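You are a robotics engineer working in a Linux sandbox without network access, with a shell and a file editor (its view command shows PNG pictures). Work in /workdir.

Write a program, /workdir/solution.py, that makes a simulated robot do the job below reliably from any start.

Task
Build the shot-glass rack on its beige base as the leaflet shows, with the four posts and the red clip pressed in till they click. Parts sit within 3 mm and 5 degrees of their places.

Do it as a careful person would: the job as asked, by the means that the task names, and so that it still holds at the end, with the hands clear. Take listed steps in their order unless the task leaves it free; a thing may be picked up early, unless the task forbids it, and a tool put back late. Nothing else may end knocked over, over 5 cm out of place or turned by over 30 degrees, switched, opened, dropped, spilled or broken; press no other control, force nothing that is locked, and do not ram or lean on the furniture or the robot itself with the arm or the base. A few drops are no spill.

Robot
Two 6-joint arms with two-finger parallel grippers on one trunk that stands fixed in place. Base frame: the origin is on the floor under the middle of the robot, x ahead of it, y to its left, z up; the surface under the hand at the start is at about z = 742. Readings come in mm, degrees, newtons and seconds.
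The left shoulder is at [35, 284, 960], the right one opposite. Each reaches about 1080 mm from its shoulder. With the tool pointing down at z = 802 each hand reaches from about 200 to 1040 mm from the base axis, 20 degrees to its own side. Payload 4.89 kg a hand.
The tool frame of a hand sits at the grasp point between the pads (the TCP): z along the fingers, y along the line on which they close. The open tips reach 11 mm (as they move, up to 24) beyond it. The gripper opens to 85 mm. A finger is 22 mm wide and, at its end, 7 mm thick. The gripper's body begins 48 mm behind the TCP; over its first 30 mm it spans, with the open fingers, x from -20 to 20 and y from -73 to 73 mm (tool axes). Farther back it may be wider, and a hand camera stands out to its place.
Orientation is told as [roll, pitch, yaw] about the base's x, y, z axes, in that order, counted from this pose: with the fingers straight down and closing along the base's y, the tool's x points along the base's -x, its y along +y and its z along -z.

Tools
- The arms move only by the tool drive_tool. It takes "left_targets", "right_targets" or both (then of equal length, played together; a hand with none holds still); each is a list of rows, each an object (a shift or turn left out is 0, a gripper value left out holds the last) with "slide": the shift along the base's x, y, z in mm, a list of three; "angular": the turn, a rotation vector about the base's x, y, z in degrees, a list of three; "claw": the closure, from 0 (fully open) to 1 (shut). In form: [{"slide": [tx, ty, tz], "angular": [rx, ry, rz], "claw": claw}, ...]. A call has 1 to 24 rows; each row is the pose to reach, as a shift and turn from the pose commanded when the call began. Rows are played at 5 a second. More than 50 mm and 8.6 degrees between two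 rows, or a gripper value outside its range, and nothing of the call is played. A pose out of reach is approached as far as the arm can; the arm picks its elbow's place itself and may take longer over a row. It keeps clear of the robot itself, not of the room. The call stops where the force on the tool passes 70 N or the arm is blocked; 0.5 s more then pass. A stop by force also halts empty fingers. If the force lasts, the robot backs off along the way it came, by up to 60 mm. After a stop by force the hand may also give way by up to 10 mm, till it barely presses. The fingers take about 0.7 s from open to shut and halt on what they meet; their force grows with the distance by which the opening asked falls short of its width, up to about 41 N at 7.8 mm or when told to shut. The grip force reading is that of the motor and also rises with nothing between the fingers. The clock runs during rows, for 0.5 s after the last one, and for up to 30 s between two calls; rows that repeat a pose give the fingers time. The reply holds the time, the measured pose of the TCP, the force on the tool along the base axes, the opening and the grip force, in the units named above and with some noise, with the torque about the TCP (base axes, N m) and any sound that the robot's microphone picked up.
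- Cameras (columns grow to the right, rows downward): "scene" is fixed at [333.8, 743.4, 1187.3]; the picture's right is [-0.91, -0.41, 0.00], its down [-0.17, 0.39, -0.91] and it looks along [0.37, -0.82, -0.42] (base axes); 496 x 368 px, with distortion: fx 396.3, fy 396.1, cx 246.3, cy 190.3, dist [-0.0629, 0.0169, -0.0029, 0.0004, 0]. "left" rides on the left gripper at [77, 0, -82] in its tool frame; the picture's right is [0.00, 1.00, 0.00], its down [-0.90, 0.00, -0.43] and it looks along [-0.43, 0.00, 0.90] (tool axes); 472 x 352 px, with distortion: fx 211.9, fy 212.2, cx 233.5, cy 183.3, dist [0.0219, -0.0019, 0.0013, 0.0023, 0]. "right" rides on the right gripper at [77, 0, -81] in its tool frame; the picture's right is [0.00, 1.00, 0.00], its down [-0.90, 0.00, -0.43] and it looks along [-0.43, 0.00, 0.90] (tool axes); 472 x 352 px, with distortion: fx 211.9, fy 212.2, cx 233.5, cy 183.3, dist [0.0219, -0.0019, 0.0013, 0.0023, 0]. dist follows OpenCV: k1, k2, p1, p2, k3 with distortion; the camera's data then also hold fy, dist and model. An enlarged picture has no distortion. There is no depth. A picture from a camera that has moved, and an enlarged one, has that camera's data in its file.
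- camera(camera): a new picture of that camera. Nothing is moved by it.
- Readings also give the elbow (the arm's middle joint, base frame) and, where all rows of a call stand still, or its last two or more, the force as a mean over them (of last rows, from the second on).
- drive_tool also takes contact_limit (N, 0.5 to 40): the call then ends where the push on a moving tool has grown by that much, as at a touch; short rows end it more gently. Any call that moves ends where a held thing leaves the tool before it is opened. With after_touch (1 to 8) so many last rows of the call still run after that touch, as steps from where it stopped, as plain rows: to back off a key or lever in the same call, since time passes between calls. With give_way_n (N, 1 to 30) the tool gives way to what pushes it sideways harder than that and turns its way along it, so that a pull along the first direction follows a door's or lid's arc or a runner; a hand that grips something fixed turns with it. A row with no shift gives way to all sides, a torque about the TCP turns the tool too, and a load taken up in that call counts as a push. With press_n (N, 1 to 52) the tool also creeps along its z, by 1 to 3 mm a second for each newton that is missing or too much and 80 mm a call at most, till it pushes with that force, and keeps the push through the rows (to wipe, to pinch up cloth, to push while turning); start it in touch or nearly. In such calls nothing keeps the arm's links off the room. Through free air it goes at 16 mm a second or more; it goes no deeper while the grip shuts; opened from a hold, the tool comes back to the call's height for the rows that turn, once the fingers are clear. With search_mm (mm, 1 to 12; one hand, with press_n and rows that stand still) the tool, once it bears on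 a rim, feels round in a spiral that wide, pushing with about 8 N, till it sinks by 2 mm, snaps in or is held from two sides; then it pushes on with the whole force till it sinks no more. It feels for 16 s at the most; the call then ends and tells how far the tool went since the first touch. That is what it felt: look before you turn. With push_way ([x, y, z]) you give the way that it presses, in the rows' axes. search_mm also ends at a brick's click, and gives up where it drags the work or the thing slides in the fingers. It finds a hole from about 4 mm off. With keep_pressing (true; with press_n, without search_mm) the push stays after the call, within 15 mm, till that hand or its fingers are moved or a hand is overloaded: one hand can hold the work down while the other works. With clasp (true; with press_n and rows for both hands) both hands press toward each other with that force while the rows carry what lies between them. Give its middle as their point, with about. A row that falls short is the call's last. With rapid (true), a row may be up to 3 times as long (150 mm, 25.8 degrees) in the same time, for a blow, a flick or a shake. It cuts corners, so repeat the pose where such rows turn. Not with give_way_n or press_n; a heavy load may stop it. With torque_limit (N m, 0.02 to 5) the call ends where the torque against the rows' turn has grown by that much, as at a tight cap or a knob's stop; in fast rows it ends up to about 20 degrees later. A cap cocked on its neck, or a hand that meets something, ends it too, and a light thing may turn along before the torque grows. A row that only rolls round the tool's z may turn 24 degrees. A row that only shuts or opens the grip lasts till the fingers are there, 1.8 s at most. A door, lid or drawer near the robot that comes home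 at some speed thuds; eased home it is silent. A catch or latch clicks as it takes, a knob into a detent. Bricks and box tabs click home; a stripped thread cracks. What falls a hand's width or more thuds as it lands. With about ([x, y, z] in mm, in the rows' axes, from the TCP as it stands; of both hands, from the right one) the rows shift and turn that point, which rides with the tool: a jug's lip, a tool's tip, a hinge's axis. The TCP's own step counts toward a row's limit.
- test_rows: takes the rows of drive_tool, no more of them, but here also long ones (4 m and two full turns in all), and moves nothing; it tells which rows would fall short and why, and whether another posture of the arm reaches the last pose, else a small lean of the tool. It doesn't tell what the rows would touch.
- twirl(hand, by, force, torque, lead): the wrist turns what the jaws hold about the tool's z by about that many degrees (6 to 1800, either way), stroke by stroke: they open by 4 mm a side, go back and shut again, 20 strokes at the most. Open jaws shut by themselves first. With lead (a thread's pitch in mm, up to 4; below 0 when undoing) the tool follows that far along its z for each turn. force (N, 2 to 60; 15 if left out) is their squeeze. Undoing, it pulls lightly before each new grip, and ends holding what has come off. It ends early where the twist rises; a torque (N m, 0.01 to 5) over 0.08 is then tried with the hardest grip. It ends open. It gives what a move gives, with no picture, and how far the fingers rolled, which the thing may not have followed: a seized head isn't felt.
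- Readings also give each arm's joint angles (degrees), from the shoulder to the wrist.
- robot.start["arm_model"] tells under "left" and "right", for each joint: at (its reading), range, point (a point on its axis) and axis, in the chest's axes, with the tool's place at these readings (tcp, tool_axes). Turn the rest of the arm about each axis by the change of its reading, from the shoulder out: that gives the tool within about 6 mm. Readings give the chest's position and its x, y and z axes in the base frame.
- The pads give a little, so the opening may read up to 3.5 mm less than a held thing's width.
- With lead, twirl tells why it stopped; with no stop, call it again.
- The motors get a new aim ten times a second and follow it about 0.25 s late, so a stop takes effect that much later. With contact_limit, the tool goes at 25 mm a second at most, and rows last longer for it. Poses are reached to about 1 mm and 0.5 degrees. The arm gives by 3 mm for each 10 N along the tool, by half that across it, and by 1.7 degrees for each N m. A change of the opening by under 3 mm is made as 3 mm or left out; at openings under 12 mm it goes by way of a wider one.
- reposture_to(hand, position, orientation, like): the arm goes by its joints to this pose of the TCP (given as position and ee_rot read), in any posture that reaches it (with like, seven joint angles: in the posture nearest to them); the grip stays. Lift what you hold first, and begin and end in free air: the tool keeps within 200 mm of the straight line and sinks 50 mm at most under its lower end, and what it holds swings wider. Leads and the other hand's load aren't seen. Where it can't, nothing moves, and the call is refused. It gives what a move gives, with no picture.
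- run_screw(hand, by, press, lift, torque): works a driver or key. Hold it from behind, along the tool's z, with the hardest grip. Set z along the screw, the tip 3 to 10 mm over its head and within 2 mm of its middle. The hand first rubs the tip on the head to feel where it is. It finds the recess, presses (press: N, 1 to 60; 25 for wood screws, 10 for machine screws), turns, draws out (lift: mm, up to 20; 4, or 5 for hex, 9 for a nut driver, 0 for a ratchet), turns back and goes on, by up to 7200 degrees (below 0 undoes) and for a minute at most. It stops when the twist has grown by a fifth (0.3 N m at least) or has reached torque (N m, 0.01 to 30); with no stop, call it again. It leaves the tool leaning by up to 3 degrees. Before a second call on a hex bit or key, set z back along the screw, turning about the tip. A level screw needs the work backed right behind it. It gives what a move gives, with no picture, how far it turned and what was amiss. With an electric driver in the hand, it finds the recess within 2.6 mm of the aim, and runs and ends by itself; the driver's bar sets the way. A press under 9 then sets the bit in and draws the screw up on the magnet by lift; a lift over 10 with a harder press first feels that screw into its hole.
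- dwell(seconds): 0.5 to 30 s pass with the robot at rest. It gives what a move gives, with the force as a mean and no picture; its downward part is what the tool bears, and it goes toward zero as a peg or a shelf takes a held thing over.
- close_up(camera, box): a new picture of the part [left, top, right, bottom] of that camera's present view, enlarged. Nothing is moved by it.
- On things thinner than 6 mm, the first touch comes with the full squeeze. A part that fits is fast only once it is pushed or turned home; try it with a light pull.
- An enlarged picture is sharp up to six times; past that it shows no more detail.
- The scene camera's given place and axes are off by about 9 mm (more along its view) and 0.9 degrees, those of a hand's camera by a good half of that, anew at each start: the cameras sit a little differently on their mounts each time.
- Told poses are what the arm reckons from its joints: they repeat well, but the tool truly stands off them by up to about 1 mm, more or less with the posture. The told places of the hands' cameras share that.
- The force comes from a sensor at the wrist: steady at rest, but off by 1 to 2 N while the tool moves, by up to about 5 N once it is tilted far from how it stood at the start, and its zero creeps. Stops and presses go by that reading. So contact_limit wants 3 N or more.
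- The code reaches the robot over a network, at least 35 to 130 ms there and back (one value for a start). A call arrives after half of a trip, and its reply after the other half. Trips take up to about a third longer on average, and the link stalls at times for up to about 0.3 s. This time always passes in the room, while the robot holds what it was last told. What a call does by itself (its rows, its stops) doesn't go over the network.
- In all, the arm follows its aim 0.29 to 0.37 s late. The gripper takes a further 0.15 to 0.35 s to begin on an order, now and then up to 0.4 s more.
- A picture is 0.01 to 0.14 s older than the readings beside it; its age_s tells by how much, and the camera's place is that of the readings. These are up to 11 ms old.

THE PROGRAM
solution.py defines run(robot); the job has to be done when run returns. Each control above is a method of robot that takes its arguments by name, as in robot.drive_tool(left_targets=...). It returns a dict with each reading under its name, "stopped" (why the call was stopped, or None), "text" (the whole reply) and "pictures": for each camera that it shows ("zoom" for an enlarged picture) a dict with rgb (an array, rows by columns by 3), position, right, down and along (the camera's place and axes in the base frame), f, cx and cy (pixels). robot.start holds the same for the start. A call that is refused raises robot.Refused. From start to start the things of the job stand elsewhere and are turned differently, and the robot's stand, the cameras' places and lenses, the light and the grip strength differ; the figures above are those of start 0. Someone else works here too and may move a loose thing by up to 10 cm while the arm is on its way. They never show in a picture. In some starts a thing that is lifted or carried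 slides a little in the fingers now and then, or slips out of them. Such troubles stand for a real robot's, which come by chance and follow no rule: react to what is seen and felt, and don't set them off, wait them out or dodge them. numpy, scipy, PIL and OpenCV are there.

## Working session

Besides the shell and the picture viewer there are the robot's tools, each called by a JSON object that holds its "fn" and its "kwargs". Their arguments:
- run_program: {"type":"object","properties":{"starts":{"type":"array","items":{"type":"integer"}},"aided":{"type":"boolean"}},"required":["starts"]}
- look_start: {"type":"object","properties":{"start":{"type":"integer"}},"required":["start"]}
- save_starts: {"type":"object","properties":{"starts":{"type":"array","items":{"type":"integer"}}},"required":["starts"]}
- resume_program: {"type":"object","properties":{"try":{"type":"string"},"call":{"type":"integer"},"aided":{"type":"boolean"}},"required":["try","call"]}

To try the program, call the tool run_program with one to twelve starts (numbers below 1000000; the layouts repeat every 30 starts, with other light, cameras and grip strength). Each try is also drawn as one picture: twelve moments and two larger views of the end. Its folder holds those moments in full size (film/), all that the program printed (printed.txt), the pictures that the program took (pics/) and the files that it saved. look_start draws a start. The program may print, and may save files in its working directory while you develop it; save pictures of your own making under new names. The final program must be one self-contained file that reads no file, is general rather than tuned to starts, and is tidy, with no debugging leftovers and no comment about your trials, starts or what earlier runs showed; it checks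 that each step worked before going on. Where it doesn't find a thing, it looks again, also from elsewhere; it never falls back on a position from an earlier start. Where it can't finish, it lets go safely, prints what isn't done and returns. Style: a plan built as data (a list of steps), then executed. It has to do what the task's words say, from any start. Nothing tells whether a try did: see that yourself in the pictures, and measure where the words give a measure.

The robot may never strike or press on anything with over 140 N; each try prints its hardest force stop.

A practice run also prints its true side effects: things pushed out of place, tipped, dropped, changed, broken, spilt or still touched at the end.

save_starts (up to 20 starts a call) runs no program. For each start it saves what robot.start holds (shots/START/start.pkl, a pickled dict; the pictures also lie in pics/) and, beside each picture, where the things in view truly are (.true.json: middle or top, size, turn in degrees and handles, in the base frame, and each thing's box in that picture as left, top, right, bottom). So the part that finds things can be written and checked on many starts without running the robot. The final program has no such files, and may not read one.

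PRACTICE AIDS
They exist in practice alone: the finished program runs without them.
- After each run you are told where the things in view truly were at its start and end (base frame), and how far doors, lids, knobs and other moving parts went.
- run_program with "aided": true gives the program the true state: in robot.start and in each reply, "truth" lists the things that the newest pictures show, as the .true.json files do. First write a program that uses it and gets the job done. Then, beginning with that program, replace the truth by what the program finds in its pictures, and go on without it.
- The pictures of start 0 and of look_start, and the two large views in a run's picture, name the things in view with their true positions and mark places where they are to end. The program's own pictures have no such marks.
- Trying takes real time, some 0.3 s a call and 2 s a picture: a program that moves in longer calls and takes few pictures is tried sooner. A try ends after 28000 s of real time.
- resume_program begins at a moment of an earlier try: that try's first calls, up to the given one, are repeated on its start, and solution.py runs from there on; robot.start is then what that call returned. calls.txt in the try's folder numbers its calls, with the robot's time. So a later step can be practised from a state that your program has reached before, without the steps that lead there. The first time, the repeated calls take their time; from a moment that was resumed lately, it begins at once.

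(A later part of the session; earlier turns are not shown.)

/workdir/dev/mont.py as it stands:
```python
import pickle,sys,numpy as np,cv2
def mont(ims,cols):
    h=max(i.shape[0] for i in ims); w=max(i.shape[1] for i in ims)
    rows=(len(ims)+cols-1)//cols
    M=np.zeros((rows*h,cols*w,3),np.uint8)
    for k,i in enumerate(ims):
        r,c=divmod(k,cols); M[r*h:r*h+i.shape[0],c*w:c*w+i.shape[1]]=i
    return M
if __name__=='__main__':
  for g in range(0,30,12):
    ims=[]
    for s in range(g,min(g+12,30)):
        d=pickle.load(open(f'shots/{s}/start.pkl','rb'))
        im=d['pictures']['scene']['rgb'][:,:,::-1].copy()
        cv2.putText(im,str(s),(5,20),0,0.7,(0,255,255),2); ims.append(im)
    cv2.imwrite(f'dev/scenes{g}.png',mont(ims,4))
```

```bash
cd /workdir && cat src/f_builder.py src/g_plan.py dev/debug.py dev/lib.py dev/tr.sh
```

```text
# ---------------------------------------------------------------- keeping track

TABLE_HEIGHT = 741.5
WORK_AREA = (330, -620), (1000, 660)
STATIONS = [((540, 390), (540, -130)), ((790, 390), (790, -130)),
            ((790, 130), (790, -390)), ((540, 130), (540, -390))]
STATION_SHIFTS = [(0, 0), (-90, 80), (-50, -80)]


class Surveyor(Hands):
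    """Keeps track of the rack and of the loose things, and moves the hands among them."""

    def __init__(self, robot):
        super().__init__(robot)
        self.table = TABLE_HEIGHT
        self.rack = None
        self.loose = []
        self.ruled_out = []
        self.shifts = itertools.cycle(STATION_SHIFTS)

    @property
    def things(self):
        return (self.rack.pieces if self.rack else []) + self.loose

    def room(self, arm, T):
        """How far the hand and its load would be from everything else at this pose."""
        other = self.other(arm)
        obstacles = [(t.shape, t.pose) for t in self.things] + other.solids(other.tool)
        return min(shape.clearance(at, *obstacle) for shape, at in arm.solids(T) for obstacle in obstacles)

    def travel(self, arm, goal):
        """Goes up, across at the lowest height that clears everything, and down to the goal."""
        for height in self.table + np.array([140, 170, 200, 250, 320]):
            start, end = (arm.within_reach(raised(T, max(0, height - T[2, 3]))) for T in (arm.tool, goal))
            if all(self.room(arm, T) > 20 for T in arm.path(start, end, 16)[:-1]):
                break
        for T in (start, end, goal):
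            if np.abs(difference(T, arm.tool)).max() > 2:
                self.move({arm: T})

    def make_way(self, arm):
        other = self.other(arm)
        self.travel(other, other.home)

    def scan(self):
        """Pictures of the whole work area from above, from other places each time."""
        views = []
        for places in np.add(STATIONS, next(self.shifts)):
            self.move({arm: arm.within_reach(tool_pose((x, y, self.table + 300)))
                       for arm, (x, y) in zip(self.arms, places)})
            for arm, (x, y) in zip(self.arms, places):
                patch = np.add((x, y, self.table), [(-135, -150, 0), (-135, 150, 0), (160, 0, 0)])
                views += [self.view(arm), self.close_view(arm, patch)]
        return views

    def look_around(self, arm, point):
        """Pictures of a place from three sides."""
        views = []
        self.make_way(arm)
        for yaw, pitch in ((-90, 18), (0, -25), (70, 10)):
            self.travel(arm, arm.within_reach(tool_pose(point, pitch, yaw * arm.side) @ pose((-17, 0, -200))))
            views.append(self.view(arm))
        return views

    def find_rack(self, top):
        if self.rack:
            found = best_of(map(top.confirm, [self.rack, *top.find_near(self.rack, 44, 2)]))
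            if found.quality < 0.3:
                raise Trouble("the rack is not to be seen")
            self.rack = found
            return
        guesses = top.guesses(Thing("base", pose()), range(0, 360, 2), 1)
        if not guesses:
            raise Trouble("the base is not to be seen")
        views = [view for arm in self.arms for view in self.look_around(arm, guesses[0].middle)]
        self.rack = calibrate(self.arms, views, guesses[0])
        self.table = self.rack.pose[2, 3]

    def survey(self):
        """Finds everything anew."""
        views = self.scan()
        self.find_rack(TopView(views, self.table, *WORK_AREA))
        top = TopView(views, self.table, *WORK_AREA)
        found = [top.confirm(thing) for thing in self.loose]
        self.loose = []
        self.accept(top.find("leaflet", [self.rack]))
        taken = [self.rack, *self.loose]
        found += [thing for kind in list(KINDS)[2:] for thing in top.find(kind, taken)]
        holder = best_of(thing for thing in found if thing.kind == "post holder")
        if holder:
            found += [top.confirm(Thing("post", holder.pose @ hole)) for hole in HOLDER_HOLES]
        self.accept(found)

    def accept(self, found):
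        """Takes the clearest of the things found, as far as they are missing and fit in."""
        def trust(thing):
            misses = sum(t.kind == thing.kind and norm(t.middle - thing.middle) < 8 for t in self.ruled_out)
            return thing.quality * 0.6 ** misses

        for thing in sorted(found, key=trust, reverse=True):
            missing = KINDS[thing.kind].count - sum(t.kind == thing.kind for t in self.things)
            if missing and thing.quality > 0.2 and not any(map(thing.overlaps, self.things)):
                self.loose.append(thing)

    def watch(self, arm, seat):
        """Brings the other hand to where it sees the seat from the side of this hand's jaws."""
        watcher, options = self.other(arm), []
        for angle in range(-30, 121, 15):
            T = tool_pose(seat.middle + (0, 0, 20), -35, -angle * watcher.side) @ pose((50, 0, -233))
            if watcher.reaches(T):
                cost = abs(T[:3, 1] @ arm.tool[:3, 1]) + ((angle - 45) / 110) ** 2
                options.append((cost + (30 - self.room(watcher, T)) / 10, angle, T))
        if not options:
            raise Trouble(f"the other hand can't get to see the {seat.kind}'s seat")
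        self.travel(watcher, min(options)[2])

    def rack_views(self, arm, part):
        """Both hands' views of a part at the rack, which is found anew and ties them together."""
        own, side = (self.close_view(eye, part.corners(50)) for eye in (arm, self.other(arm)))
        rack = fit(self.rack, [own], others=[part])
        seen = fit(rack, [side], NEARLY, [part])
        if min(rack.quality, seen.quality) < 0.4:
            raise Trouble("the rack is not where it was")
        self.rack = rack
        side.shift = rack.pose @ inv(seen.pose)
        return [own, side]

    def measure_load(self, arm, views):
        """Finds how the load sits in the jaws."""
        seen = search(arm.held, views, IN_JAWS, self.rack.pieces, arm.tool[:3, :3], SLIDES, 0.5)
        if seen.quality < 0.3:
            raise Trouble(f"the {seen.kind} is not to be seen in the jaws")
        arm.load = seen.moved(inv(arm.tool))


# ---------------------------------------------------------------- handling parts

HOVER = 14
ATTEMPTS = 6


class Builder(Surveyor):
    """Takes the parts to their seats."""

    def pick(self, thing, hold):
        arm = hold.arm
        self.make_way(arm)
        self.travel(arm, backed(hold.part @ hold.tool, LOOK_BACK))
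        self.set_jaws(arm, hold.opening)
        self.loose.remove(thing)
        view = self.close_view(arm, thing.corners(12))
        part = fit(Thing(thing.kind, hold.part), [view], others=self.things)
        if part.quality < 0.45:
            self.ruled_out.append(thing)
            raise Trouble(f"the {thing.kind} is not where it was")
        self.take(arm, part, hold.grasp, hold.tool)
        self.move({arm: raised(arm.tool, LOOK_BACK)})

    def take(self, arm, part, grasp, approach):
        """Goes in along the fingers and grips."""
        goal = part.pose @ approach
        self.move({arm: backed(goal, 45)})
        if self.feel(arm, goal) > 3:
            raise Trouble(f"the fingers met something on their way to the {part.kind}")
        miss = apply(inv(arm.tool), goal[:3, 3]) * (1, 0, 1)
        self.set_jaws(arm, 0)
        if not max(1, grasp.width - 4) < arm.gap < grasp.width + 2:
            raise Trouble(f"the jaws did not close on the {part.kind}")
        arm.load, arm.grasp = Thing(part.kind, pose(miss) @ inv(grasp.pose)), grasp

    def let_go(self, arm, distance=LOOK_BACK):
        arm.load = None
        self.set_jaws(arm, arm.gap + 12)
        self.move({arm: backed(arm.tool, distance)})

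    def hand_over(self, step):
        giver, taker = step.giver, step.taker
        self.travel(giver, step.offered)
        self.set_jaws(taker, step.taking.opening)
        self.move({taker: backed(step.taken, 110)})
        self.measure_load(giver, [self.close_view(arm, giver.held.corners(25)) for arm in self.arms])
        part = giver.held.pose @ step.giving.pose @ inv(step.offered) @ step.taken @ inv(step.taking.pose)
        self.take(taker, Thing(giver.load.kind, part), step.taking, step.taking.pose)
        self.let_go(giver, 80)
        self.make_way(taker)

    def line_up(self, arm, seat, height):
        """Brings the load over its seat, by sight; gives the tool's pose for the seated part."""
        for _ in range(4):
            self.measure_load(arm, self.rack_views(arm, arm.held))
            goal = self.rack.pose @ seat @ inv(arm.load.pose)
            miss = np.abs(difference(raised(goal, height), arm.tool))
            if miss[:3].max() < 4 and miss[3:].max() < 2:
                break
            self.move({arm: raised(goal, height)})
        return goal

    def insert(self, arm, seat, step):
        """Lowers the load into its seat, easing it past what it catches on."""
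        for _ in range(3):
            goal = self.line_up(arm, seat, step.depth + HOVER)
            self.move({arm: raised(goal, step.depth + 4)})
            self.feel(arm, raised(goal, -2), 6)
            note('left', difference(goal, arm.tool))
            if arm.tool[2, 3] - goal[2, 3] > 2.5:
                self.press(arm, 5, sway=1.5, rows=18)
                note('swayed', difference(goal, arm.tool))
            if arm.tool[2, 3] - goal[2, 3] < 2.5:
                return
            self.move({arm: raised(goal, step.depth + HOVER)})
        raise Trouble(f"the {step.kind} does not go into its seat")

    def press_home(self, arm, part):
        """Presses on top of the part with the shut fingertips, until it clicks."""
        tool = arm.tool.copy()
        tool[:3, 3] = apply(part.pose, (0, 0, part.shape.high[2])) - fingertip(0) * tool[:3, 2]
        self.set_jaws(arm, 0)
        self.move({arm: raised(tool, 10)})
        self.feel(arm, raised(tool, -4))
        clicked = any(self.press(arm, force) for force in (30, 52, 52))
        note('clicked', clicked, difference(tool, arm.tool))
        self.move({arm: raised(tool, 50)})
        return clicked

    def seated_part(self, arm, seat, kind):
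        """The part as it is seen at its seat, and how far off it is."""
        views = self.rack_views(arm, Thing(kind, self.rack.pose @ seat))
        wanted = Thing(kind, self.rack.pose @ seat)
        seen = search(wanted, views, IN_JAWS, self.rack.pieces, wanted.pose[:3, :3] @ FLIP[:3, :3], SLIDES_UP)
        ends = seen.shape.middle + np.outer((-1, 1), np.eye(3)[seen.shape.axis] * (seen.shape.high - seen.shape.middle))
        miss = norm(apply(seen.pose, ends) - apply(wanted.pose, ends), axis=1).max()
        note('seated', seen.quality, miss, difference(inv(wanted.pose) @ seen.pose, np.eye(4)))
        if seen.quality < 0.35:
            raise Trouble(f"the {kind} is not to be seen in its seat")
        return seen, miss

    def place(self, hold, step):
        """Puts the load into its seat; tells whether it is seen to sit there."""
        arm, seat = hold.arm, inv(self.rack.pose) @ hold.part
        self.travel(arm, raised(hold.part @ inv(arm.load.pose), step.depth + HOVER))
        self.watch(arm, Thing(step.kind, hold.part))
        self.insert(arm, seat, step)
        self.let_go(arm, 50)
        part, miss = self.seated_part(arm, seat, step.kind)
        clicked = not step.clicks
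        if step.clicks and miss < 5:
            clicked = self.press_home(arm, part)
            part, miss = self.seated_part(arm, seat, step.kind)
        if miss > 2.5 or not clicked:
            self.loose.append(part)
            return False
        self.rack.riders += (Thing(step.kind, step.seat),)
        return True

    def fit_part(self, step):
        seat = Thing(step.kind, self.rack.pose @ step.seat)
        planner = Planner(self.arms, seat, self.rack, self.loose, self.table)
        loaded = [arm for arm in self.arms if arm.load]
        route = cheapest([planner.onward(arm, arm.grasp) for arm in loaded] if loaded else
                         [planner.route(thing) for thing in self.loose if thing.kind == step.kind])
        if not route:
            raise Trouble(f"no {step.kind} is found that the hands can take to its seat")
        if not loaded:
            self.pick(route.thing, route.pick)
        for passing_step in route.passings:
            self.hand_over(passing_step)
        return self.place(route.place, step)

    def recover(self):
        """Clears the hands, and finds again what may have moved."""
        for arm in self.arms:
            if not arm.load and self.room(arm, arm.tool) < 25:
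                self.let_go(arm, 50)
        empty = [arm for arm in self.arms if not arm.load]
        for arm in empty:
            self.travel(arm, arm.home)
            self.set_jaws(arm, 85)
        if len(empty) == 2:
            self.survey()
        else:
            middle = self.rack.middle
            self.find_rack(TopView(self.look_around(empty[0], middle), self.table, middle[:2] - 150, middle[:2] + 150))

    def carry_out(self, step):
        upset = not self.rack
        for _ in range(ATTEMPTS):
            try:
                if upset:
                    self.recover()
                upset = False
                if self.fit_part(step):
                    return True
            except Trouble as trouble:
                note("TROUBLE", trouble)
                upset = True
        return False


# ---------------------------------------------------------------- the plan

# The seat is in the base's frame; depth is how far the part slides into it.
Step = namedtuple("Step", "kind seat depth clicks")
PLAN = [
    *(Step("long divider", pose((0, y, 6)), 36, False) for y in (0, 44, -44)),
    *(Step("short divider", pose((x, 0, 6), (0, 0, 90)), 50, False) for x in (-22, 22, -66, 66)),
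    Step("clip", pose((0, -102, 20)), 13, True),
    *(Step("post", pose((x, y, 30)), 12, True) for x, y in CORNERS),
    *(Step("long rail", pose((0, y, 82)), 19, False) for y in (95.2, -95.2)),
    *(Step("short rail", pose((x, 0, 82), (0, 0, 90)), 19, False) for x in (117.4, -117.4)),
]


def run(robot):
    builder = Builder(robot)
    for step in PLAN:
        if not builder.carry_out(step):
            note("GAVE UP", step.kind)
            break
    for arm in builder.arms:
        builder.travel(arm, arm.home)


# ================= DEBUG (dev only)
import pickle, sys, traceback, time, os
np.set_printoptions(precision=1, suppress=True, linewidth=200)
_log = open('log.txt', 'w'); _S = dict(t=0, n=0, pics=[], depth=0, truth={}, calls=0)
def _f(x): return '%.2f' % x if isinstance(x, (float, np.floating)) else str(x)
def note(*a): _log.write('%5.0f #%d ' % (_S['t'], _S['calls']) + ' '.join(map(_f, a)) + '\n'); _log.flush()
def _draw(view, things, others=(), sc=1.5):
    im = cv2.resize(np.clip(255*(view.image.clip(0)/255)**.8, 0, 255).astype(np.uint8)[:, :, ::-1], None, fx=sc, fy=sc, interpolation=cv2.INTER_CUBIC)
    for t in things:
        m = Edges([view], t, others, 2.5)
        if not m.enough: continue
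        for p, s in zip(view.project(m.points)[0], m.nearest(0)[1]):
            cv2.circle(im, tuple(np.round(((p+.5)*sc-.5)*16).astype(int)), 16, (0, int(255*s), int(255*(1-s))), -1, cv2.LINE_AA, 4)
    return im
def _pack(view): return dict(pic=view.pic, hand=view.arm.name, gap=view.gap0, err=view.arm.mount_error, shift=view.shift, other=view.other0)
_fit = fit; _search = search
def fit(thing, views, freedom=ON_TABLE, others=(), axes=np.eye(3)):
    return _rec(_fit(thing, views, freedom, others, axes), thing, views, freedom, others, axes)
def search(thing, views, freedom, others, axes, *a):
    return _rec(_search(thing, views, freedom, others, axes, *a), thing, views, freedom, others, axes)
def _rec(r, thing, views, freedom, others, axes):
    names = [f.name for f in traceback.extract_stack()][:-2] + ['']
    if not {'confirm', 'calibrate', 'sight_base', 'survey', 'search'} & set(names):
        _S['n'] += 1; os.makedirs('fits', exist_ok=True)
        d = np.r_[(r.middle - thing.middle) @ axes, difference(r.pose, thing.pose)[3:] @ axes]
        note('  fit%03d' % _S['n'], names[-2], thing.kind, 'q', r.quality, d)
        if thing.kind != 'base' or r.quality < .5:
            im = np.hstack([cv2.resize(_draw(v, [r], others), (708, 528)) for v in views[:2]]); cv2.putText(im, '%s %.2f' % (names[-2], r.quality), (60, 16), 0, .6, (0, 255, 255))
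            cv2.imwrite('fits/%03d.jpg' % _S['n'], im)
            pickle.dump(dict(views=[_pack(v) for v in views], kind=thing.kind, pose=thing.pose, out=r.pose, freedom=freedom, axes=axes,
                         others=[(t.kind, t.pose) for t in others], who=names[-2], riders=[(t.kind, t.pose) for t in thing.riders]), open('fits/%03d.pkl' % _S['n'], 'wb'))
    return r
_vi = View.__init__
def _view_init(self, picture, arm, other):
    _vi(self, picture, arm, other); self.pic = picture; self.gap0 = arm.gap; self.other0 = (other.gap, other.tool)
View.__init__ = _view_init
_scan = Builder.scan
def _scan2(self):
    _S['truth'] = {}; views = _scan(self); _S['views'] = views; return views
Builder.scan = _scan2
_pr = Planner.route
def _route(self, thing):
    r = _pr(self, thing)
    if not r or r.cost > 4:
        sl = lambda h: np.degrees(np.arccos(np.clip(-(h.part @ h.tool)[2, 2], -1, 1)))
        note('  route', thing.kind, thing.middle, thing.quality, r and '%.1f %s%.0f w%d open%d %s %s%.0f' % (r.cost, r.pick.arm.name, sl(r.pick), r.pick.grasp.width, r.pick.opening, '>' * len(r.passings), r.place.arm.name, sl(r.place)))
    return r
Planner.route = _route
class _Robot:
    def __init__(s, r): s.r = r; s.start = r.start; s.Refused = r.Refused
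    def __getattr__(s, k):
        def call(**a):
            r = getattr(s.r, k)(**a); _S['calls'] += 1; _S['t'] = r.get('t', _S['t'])
            for t in r.get('truth') or []: _S['truth'][t['name'], tuple(t['centre'])] = t
            if k == 'drive_tool':
                extra = [l for l in r['text'].split('\n') if not l.startswith(('t:', 'left_', 'right_', 'chest', 'left joints', 'right joints'))]
                opts = {n: v for n, v in a.items() if 'targets' not in n and n != 'push_way'}
                h = 'left' if 'left_targets' in a else 'right'; rows = a[h + '_targets']
                if extra or opts or 'claw' in rows[0] and rows[0]['claw'] == 1:
                    note('   ', h[0].upper(), opts, 'claw' in rows[0] and rows[0]['claw'] or '', 'gap', r[h + '_finger_gap'], 'F', r[h + '_force'], 'z', r[h + '_position'][2], ' | '.join(extra).replace('the force on the tool changed by as much as was asked; the commanded pose now lies on the row\'s line, as far along as the tool got', 'touch'))
            return r
        return call
def _wrap(name):
    f = getattr(Builder, name)
    def g(self, *a, **k):
        note(name, *[getattr(x, 'kind', None) or getattr(x, 'name', None) or '' for x in a])
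        try: r = f(self, *a, **k)
        except Trouble as e: raise
        if name == 'survey':
            note('base', self.rack.pose[:3, 3], self.rack.quality, ' '.join('%s%s %.0f (%.0f %.0f);' % (t.kind[0], t.kind.split()[-1][:3], 100 * t.quality, *t.middle[:2]) for t in sorted(self.loose, key=lambda t: t.kind)))
            _S['sv'] = _S.get('sv', -1) + 1
            pickle.dump(dict(views=[_pack(v) for v in _S['views']], truth=list(_S['truth'].values()), start=_S['start'], seated=[(t.kind, t.pose) for t in self.rack.riders], known=[(t.kind, t.pose) for t in self.things]), open('scan%d.pkl' % _S['sv'], 'wb'))
        return r
    setattr(Builder, name, g)
for _n in ('survey', 'pick', 'hand_over', 'place', 'recover'): _wrap(_n)
_run = run
def run(robot):
    _S['start'] = dict(robot.start); t0 = time.time()
    try: _run(_Robot(robot))
    except Exception: note(traceback.format_exc()); print(traceback.format_exc()[-600:])
    note('end; real', time.time() - t0, 'cpu', time.process_time())
import os; os.environ['OMP_NUM_THREADS']=os.environ['OPENBLAS_NUM_THREADS']='1'
import sys,pickle,time,types,glob; sys.path.insert(0,'/workdir/dev')
for f in sorted(glob.glob('/workdir/src/[a-y]_*.py')): exec(compile(open(f).read(),f,'exec'))
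from mont import mont
np.set_printoptions(precision=2,suppress=True,linewidth=160)
def load(f): return pickle.load(open(f,'rb'))
def fake_arm(start,hand,gap=85):
    a=types.SimpleNamespace(gap=gap,name=hand,mount_error=np.eye(4));p=start['pictures'][hand]
    tool=pose(start[hand+'_position'],start[hand+'_ee_rot'])@turn(0,180)
    a.mount=inv(tool)@told_pose(p);a.white=white_of(p);return a
def draw(view,things,sc=1.5,others=(),win=.8):
    im=cv2.resize(np.clip(255*(view.image.clip(0)/255)**.8,0,255).astype(np.uint8)[:,:,::-1],None,fx=sc,fy=sc,interpolation=cv2.INTER_CUBIC)
    for t in things:
        m=Edges([view],t,others,2.5)
        if not m.enough: continue
        for p,s in zip(view.project(m.points)[0],m.nearest(0)[1]):
            cv2.circle(im,tuple(np.round(((p+.5)*sc-.5)*16).astype(int)),14,(0,int(255*s),int(255*(1-s))),-1,cv2.LINE_AA,4)
    return im
def yaw_of(T): return np.degrees(np.arctan2(T[1,0],T[0,0]))
def unpack(v,start):
    a=fake_arm(start,v['hand'],v['gap']);a.mount_error=v['err']
    w=View(v['pic'],a,types.SimpleNamespace(gap=v['other'][0],tool=v['other'][1]));w.shift=v['shift'];return w
def run_dir(tag): return sorted(glob.glob(f'/workdir/runs/{tag}*'))[-1]
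def get_fit(tag,n):
    r=run_dir(tag);d=load(f'{r}/fits/{n:03d}.pkl');st=load(f'{r}/scan0.pkl')['start']
    d['V']=[unpack(v,st) for v in d['views']];d['O']=[Thing(*o) for o in d['others']];d['T']=Thing(d['kind'],d['pose'],1,[Thing(*o) for o in d.get('riders',[])]);return d
def get_scan(tag,n):
    d=load(f'{run_dir(tag)}/scan{n}.pkl');d['V']=[unpack(v,d['start']) for v in d['views']];d['K']=[Thing(*o) for o in d['known']];return d
def note(*a): pass
#!/bin/bash
# tr.sh runtag : troubles per start
for d in /workdir/runs/$1_start*; do echo "== $(basename $d) $(tail -1 $d/log.txt)"; grep -E "TROUBLE|left the tool|thud|Error|GAVE|swayed|clicked False" $d/log.txt | cut -c1-${2:-130} | head -${3:-9}; done
```

```bash
cd /workdir && ls runs | tail -12; d=$(ls -d runs/011_start3); grep -n -A3 "pick short" $d/log.txt | cut -c1-200 | head -24; d=$(ls -d runs/011_start4); grep -n -E "pick clip|clip q|route clip" $d/log.txt | cut -c1-200 | head -24; grep "base \[" $d/log.txt | cut -c1-500 | head -3
```

```text
010_start0
010_start1
010_start2
010_start3
011_start2
011_start3
011_start4
011_start5
011_start6
011_start7
011_start8
011_start9
46:  167 #102 pick short divider 
47:  177 #108   fit022 pick short divider q 0.42 [-2.  -2.2 -0.   0.  -0.  -0. ]
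48-  177 #108 TROUBLE the short divider is not where it was
49-  177 #108 recover
50-  183 #112 survey
--
52:  194 #132 pick short divider 
53:  227 #137   fit023 pick short divider q 0.29 [ 4.   3.1  0.  -0.   0.   0.1]
54-  227 #137 TROUBLE the short divider is not where it was
55-  227 #137 recover
56-  234 #141 survey
--
58:  244 #161 pick short divider 
59:  275 #166   fit024 pick short divider q 0.42 [-2.7 -1.3  0.   0.  -0.   0. ]
60-  275 #166 TROUBLE the short divider is not where it was
61-  275 #166 recover
62-  282 #170 survey
--
64:  293 #190 pick short divider 
65:  321 #195   fit025 pick short divider q 0.14 [-0.3  0.4  0.  -0.  -0.   0.1]
66-  321 #195 TROUBLE the short divider is not where it was
67-  321 #195 recover
68-  328 #199 survey
--
116:  323 #211   route clip [794.  -44.9 750.6] 0.53 8.3 left0 w36 open48 > right0
117:  323 #211 pick clip 
118:  336 #218   fit057 pick clip q 0.51 [ 1.6 -0.4  0.  -0.   0.   1.1]
122:  351 #228   fit058 measure_load clip q 0.56 [ 0.2  0.4 -0.3  0.   0.3 -0.1]
128:  370 #239   fit061 measure_load clip q 0.56 [ 0.9 -0.   0.3  0.1  0.2  0. ]
133:  375 #245   fit064 seated_part clip q 0.67 [-0.6  0.4 -1.6  0.2 -0.1 -0. ]
141:  384 #252   fit067 seated_part clip q 0.66 [-0.7 -0.1 -4.3  0.  -0.5  0.1]
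143:  384 #252 pick clip 
144:  392 #257   fit068 pick clip q 0.42 [-1.2  0.2 -0.  -0.   0.   0.1]
149:  409 #280   route clip [640.2 550.6 759.1] 0.33 5.7 left15 w6 open16  left15
150:  409 #280 pick clip 
151:  438 #285   fit069 pick clip q 0.21 [-0.4 -4.2 -0.   0.   0.  -9. ]
156:  455 #309   route clip [636.5 555.2 750.6] 0.25 10.7 left18 w36 open48 > right0
157:  455 #309 pick clip 
158:  487 #314   fit070 pick clip q 0.03 [-4.1  2.7  0.  -0.  -0.   1.4]
163:  507 #339 pick clip 
164:  538 #344   fit071 pick clip q 0.14 [-3.7 -1.5 -0.  -0.  -0.  -5.2]
169:  556 #369 pick clip 
170:  587 #374   fit072 pick clip q 0.22 [ 6.2 -2.3  0.   0.   0.   9.7]
   48 #38 base [592.2 104.4 740.6] 1 ccli 53 (794 -45); llea 39 (992 70); ldiv 57 (715 -201); ldiv 56 (751 -296); ldiv 48 (690 -137); lrai 64 (681 382); lrai 63 (715 270); ppos 78 (787 101); ppos 78 (855 115); ppos 77 (854 165); ppos 68 (792 208); phol 75 (854 140); psta 59 (774 556); sdiv 67 (728 -233); sdiv 66 (764 -327); sdiv 62 (703 -169); sdiv 59 (739 -265); srai 68 (652 318); srai 66 (705 435);
  409 #280 base [591.2 103.9 740.7] 0.64 ccli 33 (640 551); dhol 84 (728 -232); llea 33 (993 67); lrai 68 (715 271); lrai 54 (681 382); ppos 75 (788 100); ppos 72 (792 208); ppos 55 (854 114); ppos 55 (853 164); phol 63 (852 139); psta 66 (774 554); srai 78 (704 435); srai 56 (653 317);
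  455 #309 base [591.8 104.4 740.7] 0.64 ccli 25 (637 555); dhol 88 (728 -232); llea 36 (993 69); lrai 60 (714 271); lrai 54 (681 383); ppos 77 (853 165); ppos 75 (791 208); ppos 70 (855 115); ppos 66 (788 100); phol 69 (854 140); psta 50 (774 557); srai 70 (652 318); srai 64 (705 435);
```

```bash
cd /workdir && cat dev/m.py; sed -n 116,148p runs/011_start4/log.txt | cut -c1-220; python3 dev/m.py /tmp/a.png 2 1.0 0 runs/011_start3/fits/022.jpg runs/011_start3/fits/024.jpg runs/011_start4/fits/068.jpg runs/011_start4/fits/057.jpg
```

```text
import sys,cv2,numpy as np
sys.path.insert(0,'/workdir/dev')
from mont import mont
# usage: m.py out cols scale rot files...
out,cols,sc,rot=sys.argv[1],int(sys.argv[2]),float(sys.argv[3]),int(sys.argv[4])
ims=[]
for f in sys.argv[5:]:
    i=cv2.imread(f)
    if rot: i=cv2.rotate(i,cv2.ROTATE_180)
    i=cv2.resize(i,None,fx=sc,fy=sc,interpolation=cv2.INTER_CUBIC)
    cv2.putText(i,f.split('/')[-1][:-4],(4,14),0,0.5,(0,255,255),1)
    ims.append(i)
cv2.imwrite(out,mont(ims,cols))
  323 #211   route clip [794.  -44.9 750.6] 0.53 8.3 left0 w36 open48 > right0
  323 #211 pick clip 
  336 #218   fit057 pick clip q 0.51 [ 1.6 -0.4  0.  -0.   0.   1.1]
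  340 #220     L {'contact_limit': 5}  gap 48.00 F [0.5, 0.4, 0.9] z 765.30 
  342 #221     L {} 1.00 gap 34.80 F [0.7, 0.3, 1.0] z 765.50 
  343 #222 hand_over 
  351 #228   fit058 measure_load clip q 0.56 [ 0.2  0.4 -0.3  0.   0.3 -0.1]
  355 #230     R {'contact_limit': 5}  gap 16.10 F [0.9, -0.1, 0.0] z 993.50 
  357 #231     R {} 1.00 gap 5.90 F [0.8, -0.2, 1.0] z 993.60 
  363 #234 place  clip
  370 #239   fit059 rack_views base q 0.87 [ 0.9  0.2  0.  -0.   0.  -0. ]
  370 #239   fit060 rack_views base q 0.91 [-0.1  0.2  0.6  0.2 -0.1 -0.2]
  370 #239   fit061 measure_load clip q 0.56 [ 0.9 -0.   0.3  0.1  0.2  0. ]
  373 #241     R {'contact_limit': 6}  gap 5.90 F [0.4, 0.2, 1.2] z 811.00 stopped in row 6 (right hand): touch
  373 #241 left [ 0.2  0.2 -2.   0.2  0.1 -0.1]
  375 #245   fit062 rack_views base q 0.87 [ 0.4 -0.3  0.  -0.  -0.   0.1]
  375 #245   fit063 rack_views base q 0.90 [-0.3  0.4  0.6  0.2 -0.1 -0.3]
  375 #245   fit064 seated_part clip q 0.67 [-0.6  0.4 -1.6  0.2 -0.1 -0. ]
  375 #245 seated 0.67 1.83 [ 0.7  0.3  1.6 -0.2 -0.1  0. ]
  377 #246     R {} 1.00 gap 0.00 F [0.8, -0.1, -0.8] z 860.80 
  380 #248     R {'contact_limit': 5}  gap 0.00 F [0.0, 0.5, 0.3] z 824.60 stopped in row 4 (right hand): touch
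  383 #249     R {'press_n': 30}  gap 0.00 F [-6.6, -4.8, 29.6] z 823.20 heard: snap
  383 #249 clicked True [ 0.1 -0.4 -0.2 -0.1 -0.  -0.1]
  384 #252   fit065 rack_views base q 0.85 [ 0.  0.  0. -0.  0. -0.]
  384 #252   fit066 rack_views base q 0.91 [-0.3  0.5  0.7  0.2 -0.1 -0.2]
  384 #252   fit067 seated_part clip q 0.66 [-0.7 -0.1 -4.3  0.  -0.5  0.1]
  384 #252 seated 0.66 4.49 [ 0.9 -0.1  4.3 -0.  -0.5 -0.1]
  384 #252 pick clip 
  392 #257   fit068 pick clip q 0.42 [-1.2  0.2 -0.  -0.   0.   0.1]
  392 #257 TROUBLE the clip is not where it was
  392 #257 recover
  399 #260 survey
  409 #280 base [591.2 103.9 740.7] 0.64 ccli 33 (640 551); dhol 84 (728 -232); llea 33 (993 67); lrai 68 (715 271); lrai 54 (681 382); ppos 75 (788 100); ppos 72 (792 208); ppos 55 (854 114); ppos 55 (853 164); phol 63 
```

View /tmp/a.png

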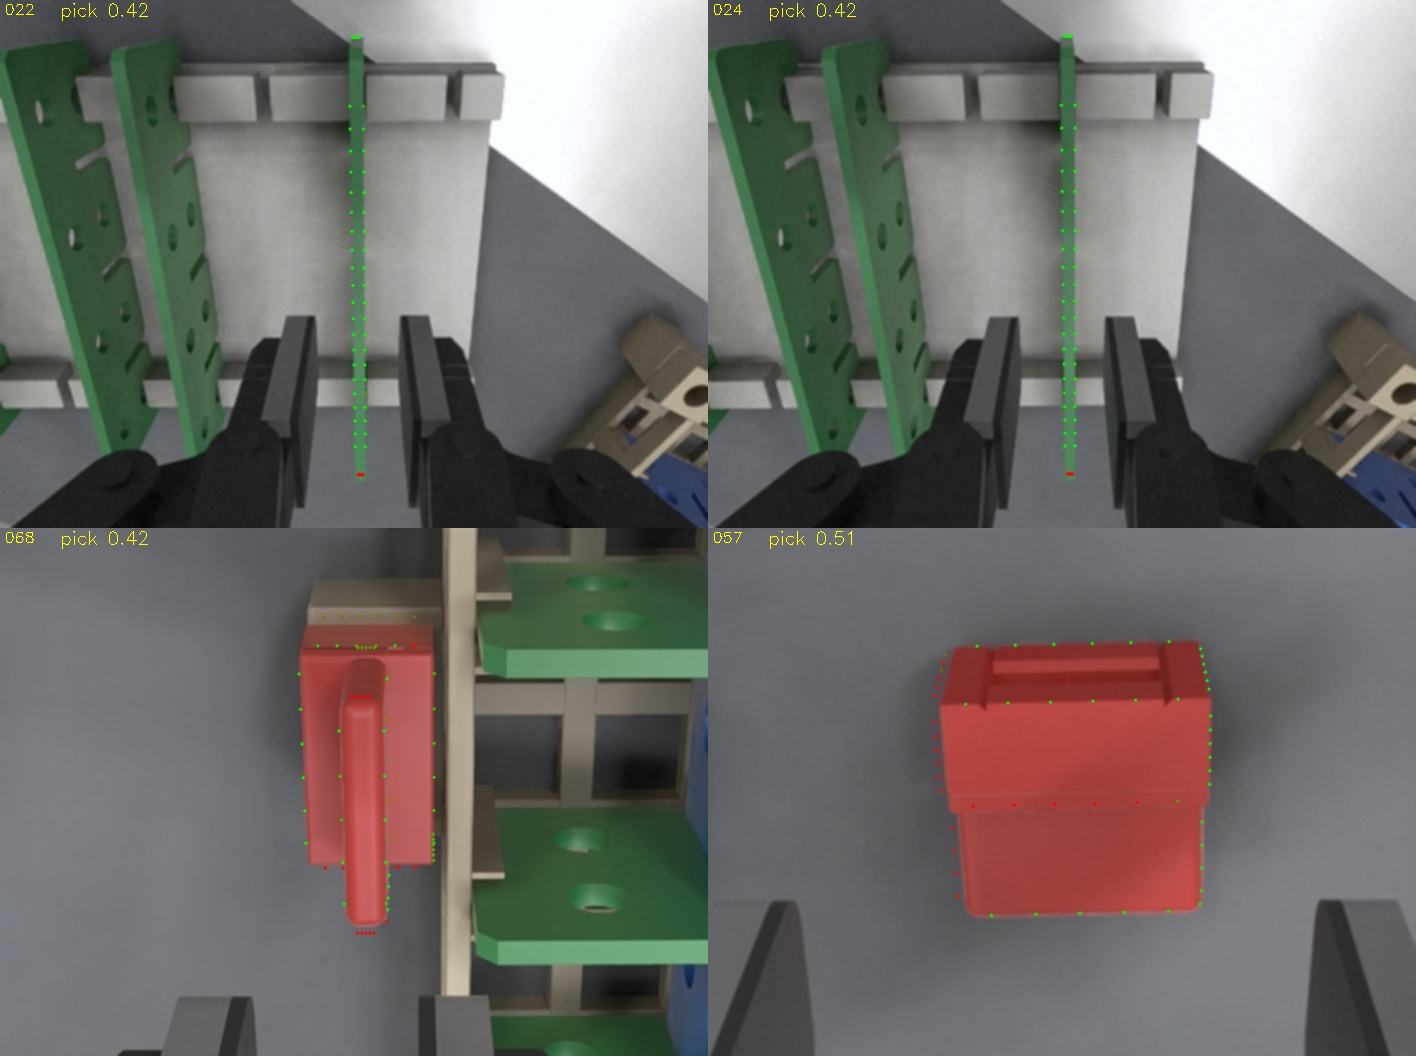

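```bash
cd /workdir && grep -n "left \[" runs/011_start5/log.txt | cut -c1-120 | head -12; awk '/pick short/{n++} n==4' runs/011_start5/log.txt | cut -c1-180 | head -32
```

```text
13:   96 #54 left [ 0.1 -0.5 -0.5 -0.   0.  -0.1]
27:  130 #76 left [ 0.1 -0.2 -0.2  0.1  0.1 -0.2]
41:  164 #98 left [ 0.1  0.4 -0.4 -0.1  0.1 -0.2]
55:  199 #120 left [-0.2 -0.3  0.5  0.1  0.1  0.2]
69:  234 #142 left [-0.3  0.2 -0.1  0.1 -0.4  0. ]
83:  272 #164 left [-0.1  0.2 -0.5  0.3  0.  -0.1]
97:  305 #186 left [ -0.4   0.1 -50.   -0.2  -0.3  -0.1]
104:  316 #192 left [  0.4  -0.5 -50.    0.1   0.2   0.1]
111:  328 #198 left [ -0.4   0.  -49.9  -0.3   0.2  -0.4]
121:  372 #221 left [ -0.1   0.2 -49.8   0.2  -0.1   0.2]
128:  384 #227 left [ -0.4  -0.5 -49.3   0.3   0.2  -0.1]
135:  392 #233 left [ -1.1  -0.7 -49.7  -0.    0.   -0.1]
  212 #130   fit029 pick short divider q 0.71 [-4.3  0.4  0.  -0.  -0.   0.2]
  217 #132     R {'contact_limit': 5}  gap 20.00 F [0.0, -0.2, 1.0] z 802.10 
  219 #133     R {} 1.00 gap 4.00 F [0.0, -0.2, 1.1] z 802.20 
  220 #134 place  short divider
  228 #140   fit030 rack_views base q 0.80 [-0.5 -0.1 -0.  -0.  -0.  -0. ]
  228 #140   fit031 rack_views base q 0.82 [ 1.5 -0.3 -0.   0.  -0.3 -0. ]
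  228 #140   fit032 measure_load short divider q 0.50 [0.2 0.5 0.3 0.3 0.5 0.5]
  234 #142     R {'contact_limit': 6}  gap 4.00 F [0.7, -0.1, 1.2] z 803.20 stopped in row 16 (right hand): touch
  234 #142 left [-0.3  0.2 -0.1  0.1 -0.4  0. ]
  237 #146   fit033 rack_views base q 0.78 [ 0.3 -0.   0.  -0.   0.   0.1]
  237 #146   fit034 rack_views base q 0.79 [ 1.2 -0.2 -0.   0.  -0.3 -0. ]
  237 #146   fit035 seated_part short divider q 0.54 [ 0.   0.2 -0.1 -0.1 -0.2 -0. ]
  237 #146 seated 0.54 0.39 [ 0.1  0.2  0.1  0.1 -0.2  0. ]
```

```bash
cd /workdir && awk '$1>=170' runs/011_start6/log.txt | grep -v "rack_views base q 0.[89]" | cut -c1-190 | head -90
```

```text
  174 #108   fit022 pick short divider q 0.71 [-3.   0.2  0.   0.  -0.   0.1]
  178 #110     R {'contact_limit': 5}  gap 20.00 F [-0.2, -0.9, 1.0] z 802.40 
  180 #111     R {} 1.00 gap 4.00 F [-0.1, -0.8, 0.8] z 802.40 
  181 #112     R {}  gap 0.00 F [-0.9, -1.1, 0.2] z 872.20 stopped in row 3 (right hand): the held thing left the tool; the commanded pose is now the measured one
  181 #112 TROUBLE the short divider slipped out of the jaws
  181 #112 recover
  187 #116 survey
  197 #136 base [583.3   4.3 741.1] 0.61 ccli 64 (741 -137); dhol 65 (523 -288); llea 43 (893 -31); lrai 76 (615 171); lrai 71 (706 267); ppos 88 (743 50); ppos 80 (743 -50); ppos 67 (741 13
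  197 #136 pick short divider 
  229 #141   fit023 pick short divider q 0.71 [ 3.4  0.3  0.  -0.   0.   0. ]
  234 #143     R {'contact_limit': 5}  gap 20.40 F [-0.6, -0.5, 0.8] z 802.50 
  236 #144     R {} 1.00 gap 4.00 F [-0.6, -1.4, 0.8] z 802.40 
  237 #145 place  short divider
  245 #151   fit024 rack_views base q 0.79 [-0.3 -0.   0.  -0.   0.   0. ]
  245 #151   fit026 measure_load short divider q 0.65 [-4.1  0.3 -0.4  0.3 -0.1  0.2]
  247 #154   fit027 rack_views base q 0.77 [-0.1 -0.2  0.  -0.   0.   0. ]
  247 #154   fit029 measure_load short divider q 0.72 [ 0.1 -0.1 -0.1  0.2  0.2  0.1]
  250 #156     R {'contact_limit': 6}  gap 4.00 F [-1.0, -0.7, -0.2] z 836.80 stopped in row 8 (right hand): touch
  250 #156 left [ -0.8  -0.3 -33.8   0.2   0.2  -0.1]
  254 #157     R {'press_n': 5}  gap 4.00 F [-1.3, 1.2, 1.0] z 819.80 
  254 #157 swayed [  0.3  -0.3 -16.8  -0.3  -0.1  -0.1]
  256 #160   fit030 rack_views base q 0.79 [-0.2  0.6 -0.  -0.  -0.   0.2]
  256 #160   fit032 measure_load short divider q 0.64 [ 0.5 -0.1 -0.1  0.1 -0.4 -0. ]
  259 #162     R {'contact_limit': 6}  gap 4.00 F [-0.5, -0.6, 0.1] z 837.10 stopped in row 7 (right hand): touch
  259 #162 left [ -0.9  -0.3 -34.   -0.3   0.2  -0.4]
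  263 #163     R {'press_n': 5}  gap 4.00 F [-2.0, 0.7, 1.1] z 821.70 
  263 #163 swayed [  0.1  -0.1 -18.6   0.    0.1  -0.3]
  264 #166   fit033 rack_views base q 0.77 [ 0.2  1.   0.  -0.   0.   0.4]
  264 #166   fit035 measure_load short divider q 0.62 [-0.1  0.2 -0.2  0.2 -0.1 -0. ]
  270 #168     R {'contact_limit': 6}  gap 4.00 F [-0.5, -0.3, 1.2] z 803.30 stopped in row 15 (right hand): touch
  270 #168 left [ 0.3 -0.1 -0.3  0.3  0.1  0. ]
  272 #172   fit036 rack_views base q 0.79 [ 0.2  0.   0.  -0.   0.  -0. ]
  272 #172   fit038 seated_part short divider q 0.54 [-0.1  0.   0.   0.1 -0.3  0.3]
  272 #172 seated 0.54 0.69 [ 0.2  0.  -0.  -0.1 -0.3 -0.3]
  272 #172 pick short divider 
  282 #178   fit039 pick short divider q 0.71 [-2.6 -0.1  0.   0.  -0.   0.1]
  287 #180     R {'contact_limit': 5}  gap 20.00 F [-0.7, -0.7, 0.9] z 801.70 
  289 #181     R {} 1.00 gap 4.00 F [-0.6, -0.8, 1.1] z 801.70 
  290 #182 place  short divider
  298 #188   fit041 rack_views base q 0.78 [ 0.5  0.3  0.1  0.1 -0.1 -0.1]
  298 #188   fit042 measure_load short divider q 0.80 [-2.4  0.1 -0.3  0.2 -0.   0.3]
  303 #190     R {'contact_limit': 6}  gap 4.00 F [-0.5, -0.4, 1.1] z 802.70 stopped in row 16 (right hand): touch
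  303 #190 left [-0.1  0.6 -0.2  0.2 -0.  -0. ]
  306 #194   fit045 seated_part short divider q 0.50 [  0.1   0.6 -11.2   0.2 -12.5  -0.2]
  306 #194 seated 0.50 29.74 [  5.3   0.5  11.8  -0.2 -12.5   0.2]
  306 #194 pick short divider 
  316 #200   fit046 pick short divider q 0.71 [-1.1  0.7  0.  -0.  -0.   0.6]
  321 #202     R {'contact_limit': 5}  gap 20.00 F [-0.8, -0.6, 0.9] z 801.90 
  323 #203     R {} 1.00 gap 4.00 F [-1.2, -0.9, 0.8] z 801.90 
  324 #204 place  short divider
  332 #210   fit048 rack_views base q 0.14 [ 0.9  0.2  0.2  0.1 -0.1 -0.1]
  332 #210 TROUBLE the rack is not where it was
  332 #210 recover
  352 #220 place  short divider
  358 #222     R {}  gap 4.00 F [-4.3, 2.5, 1.5] z 1026.20 stops so far: 1, the hardest at 98 N | stopped in row 4 (left hand): the force on the tool passed its limit at 98 N (the readings a
  358 #222 TROUBLE stopped in row 4 (left hand): the force on the tool passed its limit at 98 N (the readings are from after the stop) (hand on the other arm); the commanded pose is now the 
  358 #222 recover
  360 #223     L {}  gap 85.20 F [4.3, -2.4, -2.2] z 927.00 stops so far: 1, the hardest at 98 N
  361 #224     L {}  gap 85.20 F [3.7, -1.4, -3.4] z 976.40 stops so far: 1, the hardest at 98 N
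  362 #225     L {}  gap 85.20 F [7.8, 14.0, -59.8] z 1035.60 stops so far: 1, the hardest at 98 N
  363 #226     L {}  gap 85.20 F [0.7, 0.9, -1.0] z 1047.60 stops so far: 2, the hardest at 117 N | stopped in row 3 (right hand): the force on the tool passed its limit at 117 N (the readin
  363 #226 TROUBLE stopped in row 3 (right hand): the force on the tool passed its limit at 117 N (the readings are from after the stop) (hand on the other arm); the commanded pose is now th
  363 #226 recover
  364 #227     L {}  gap 85.20 F [0.9, -0.6, -3.2] z 1047.20 stops so far: 2, the hardest at 117 N
  366 #228     L {}  gap 85.20 F [0.5, 10.2, -42.8] z 1080.40 stops so far: 2, the hardest at 117 N
  369 #229     L {}  gap 85.20 F [-0.4, 0.5, -1.0] z 1117.40 stops so far: 2, the hardest at 117 N
  370 #230     L {}  gap 85.20 F [0.9, 0.2, 0.6] z 1100.00 stops so far: 2, the hardest at 117 N
  371 #231     L {}  gap 85.20 F [0.9, 0.8, 0.6] z 1100.00 stops so far: 2, the hardest at 117 N
  374 #232     R {}  gap 4.00 F [-0.8, -0.1, 0.0] z 1100.30 stops so far: 2, the hardest at 117 N
  378 #233     L {}  gap 85.20 F [-1.1, 1.2, 1.4] z 946.50 stops so far: 2, the hardest at 117 N
  382 #235     L {}  gap 85.20 F [1.4, 0.6, 2.7] z 951.10 stops so far: 2, the hardest at 117 N
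  385 #237     L {}  gap 85.20 F [0.0, 0.2, -1.6] z 956.30 stops so far: 2, the hardest at 117 N
  385 #238 place  short divider
  389 #239     R {}  gap 4.00 F [-7.3, -9.4, 4.2] z 1062.10 stops so far: 2, the hardest at 117 N
  391 #240     R {}  gap 4.00 F [-3.4, 2.7, 0.3] z 1028.30 stops so far: 3, the hardest at 117 N | stopped in row 4 (left hand): the force on the tool passed its limit at 76 N (the readings 
  391 #240 TROUBLE stopped in row 4 (left hand): the force on the tool passed its limit at 76 N (the readings are from after the stop) (hand on the other arm); the commanded pose is now the 
  391 #240 recover
  392 #241     L {}  gap 85.20 F [3.6, -1.5, -1.0] z 931.20 stops so far: 3, the hardest at 117 N
  393 #242     L {}  gap 85.20 F [3.2, -0.7, -3.0] z 979.80 stops so far: 3, the hardest at 117 N
  394 #243     L {}  gap 85.20 F [7.7, 13.3, -58.1] z 1037.00 stops so far: 3, the hardest at 117 N
  396 #244     L {}  gap 85.20 F [-0.2, 7.0, 2.0] z 1059.80 stops so far: 4, the hardest at 117 N | stopped in row 3 (left hand): the force on the tool passed its limit at 116 N (the reading
  396 #244 TROUBLE stopped in row 3 (left hand): the force on the tool passed its limit at 116 N (the readings are from after the stop) (hand on the other arm); the commanded pose is now the
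  396 #244 GAVE UP short divider
  399 #245     L {}  gap 85.20 F [0.3, 0.6, 0.8] z 1081.80 stops so far: 4, the hardest at 117 N
  400 #246     L {}  gap 85.20 F [-0.3, 0.7, -0.3] z 1099.70 stops so far: 4, the hardest at 117 N
  403 #247     R {}  gap 4.00 F [-0.7, -0.2, 0.2] z 1100.30 stops so far: 4, the hardest at 117 N
  403 #247 end; real 510.92 cpu 58.94
```

```bash
cd /workdir && ls runs/011_start5/ runs/011_start5/fits | head -70 | tr '\n' ' '; sed -n 92,97p runs/011_start5/log.txt | cut -c1-150; python3 - <<'E'
import cv2,numpy as np
a=[cv2.imread(f) for f in ['runs/011_start5/fits/046.jpg','runs/011_start6/fits/045.jpg']]
print([None if x is None else x.shape for x in a])
cv2.imwrite('/tmp/a.png',np.vstack([x for x in a if x is not None]))
E
```

```text
runs/011_start5/: calls.txt film film.png fits log.txt pics printed.txt scan0.pkl solution.py  runs/011_start5/fits: 001.jpg 001.pkl 004.jpg 004.pkl 007.jpg 007.pkl 008.jpg 008.pkl 011.jpg 011.pkl 014.jpg 014.pkl 015.jpg 015.pkl 018.jpg 018.pkl 021.jpg 021.pkl 022.jpg 022.pkl 025.jpg 025.pkl 028.jpg 028.pkl 029.jpg 029.pkl 032.jpg 032.pkl 035.jpg 035.pkl 036.jpg 036.pkl 039.jpg 039.pkl 042.jpg 042.pkl 043.jpg 043.pkl 046.jpg 046.pkl 049.jpg 049.pkl 052.jpg 052.pkl 055.jpg 055.pkl 058.jpg 058.pkl 061.jpg 061.pkl 064.jpg 064.pkl 067.jpg 067.pkl 070.jpg 070.pkl 073.jpg 073.pkl   294 #178 place  short divider
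  302 #184   fit044 rack_views base q 0.84 [-0.2 -0.3 -0.  -0.   0.   0. ]
  302 #184   fit045 rack_views base q 0.63 [ 1.1 -0.4  0.1  0.1 -0.3  0. ]
  302 #184   fit046 measure_load short divider q 0.51 [-2.8  0.2  0.1  0.6  0.2  0.2]
  305 #186     R {'contact_limit': 6}  gap 4.00 F [0.7, -0.4, 1.5] z 852.80 stopped in row 3 (right hand): touch
  305 #186 left [ -0.4   0.1 -50.   -0.2  -0.3  -0.1]
[(528, 1416, 3), (528, 1416, 3)]
```

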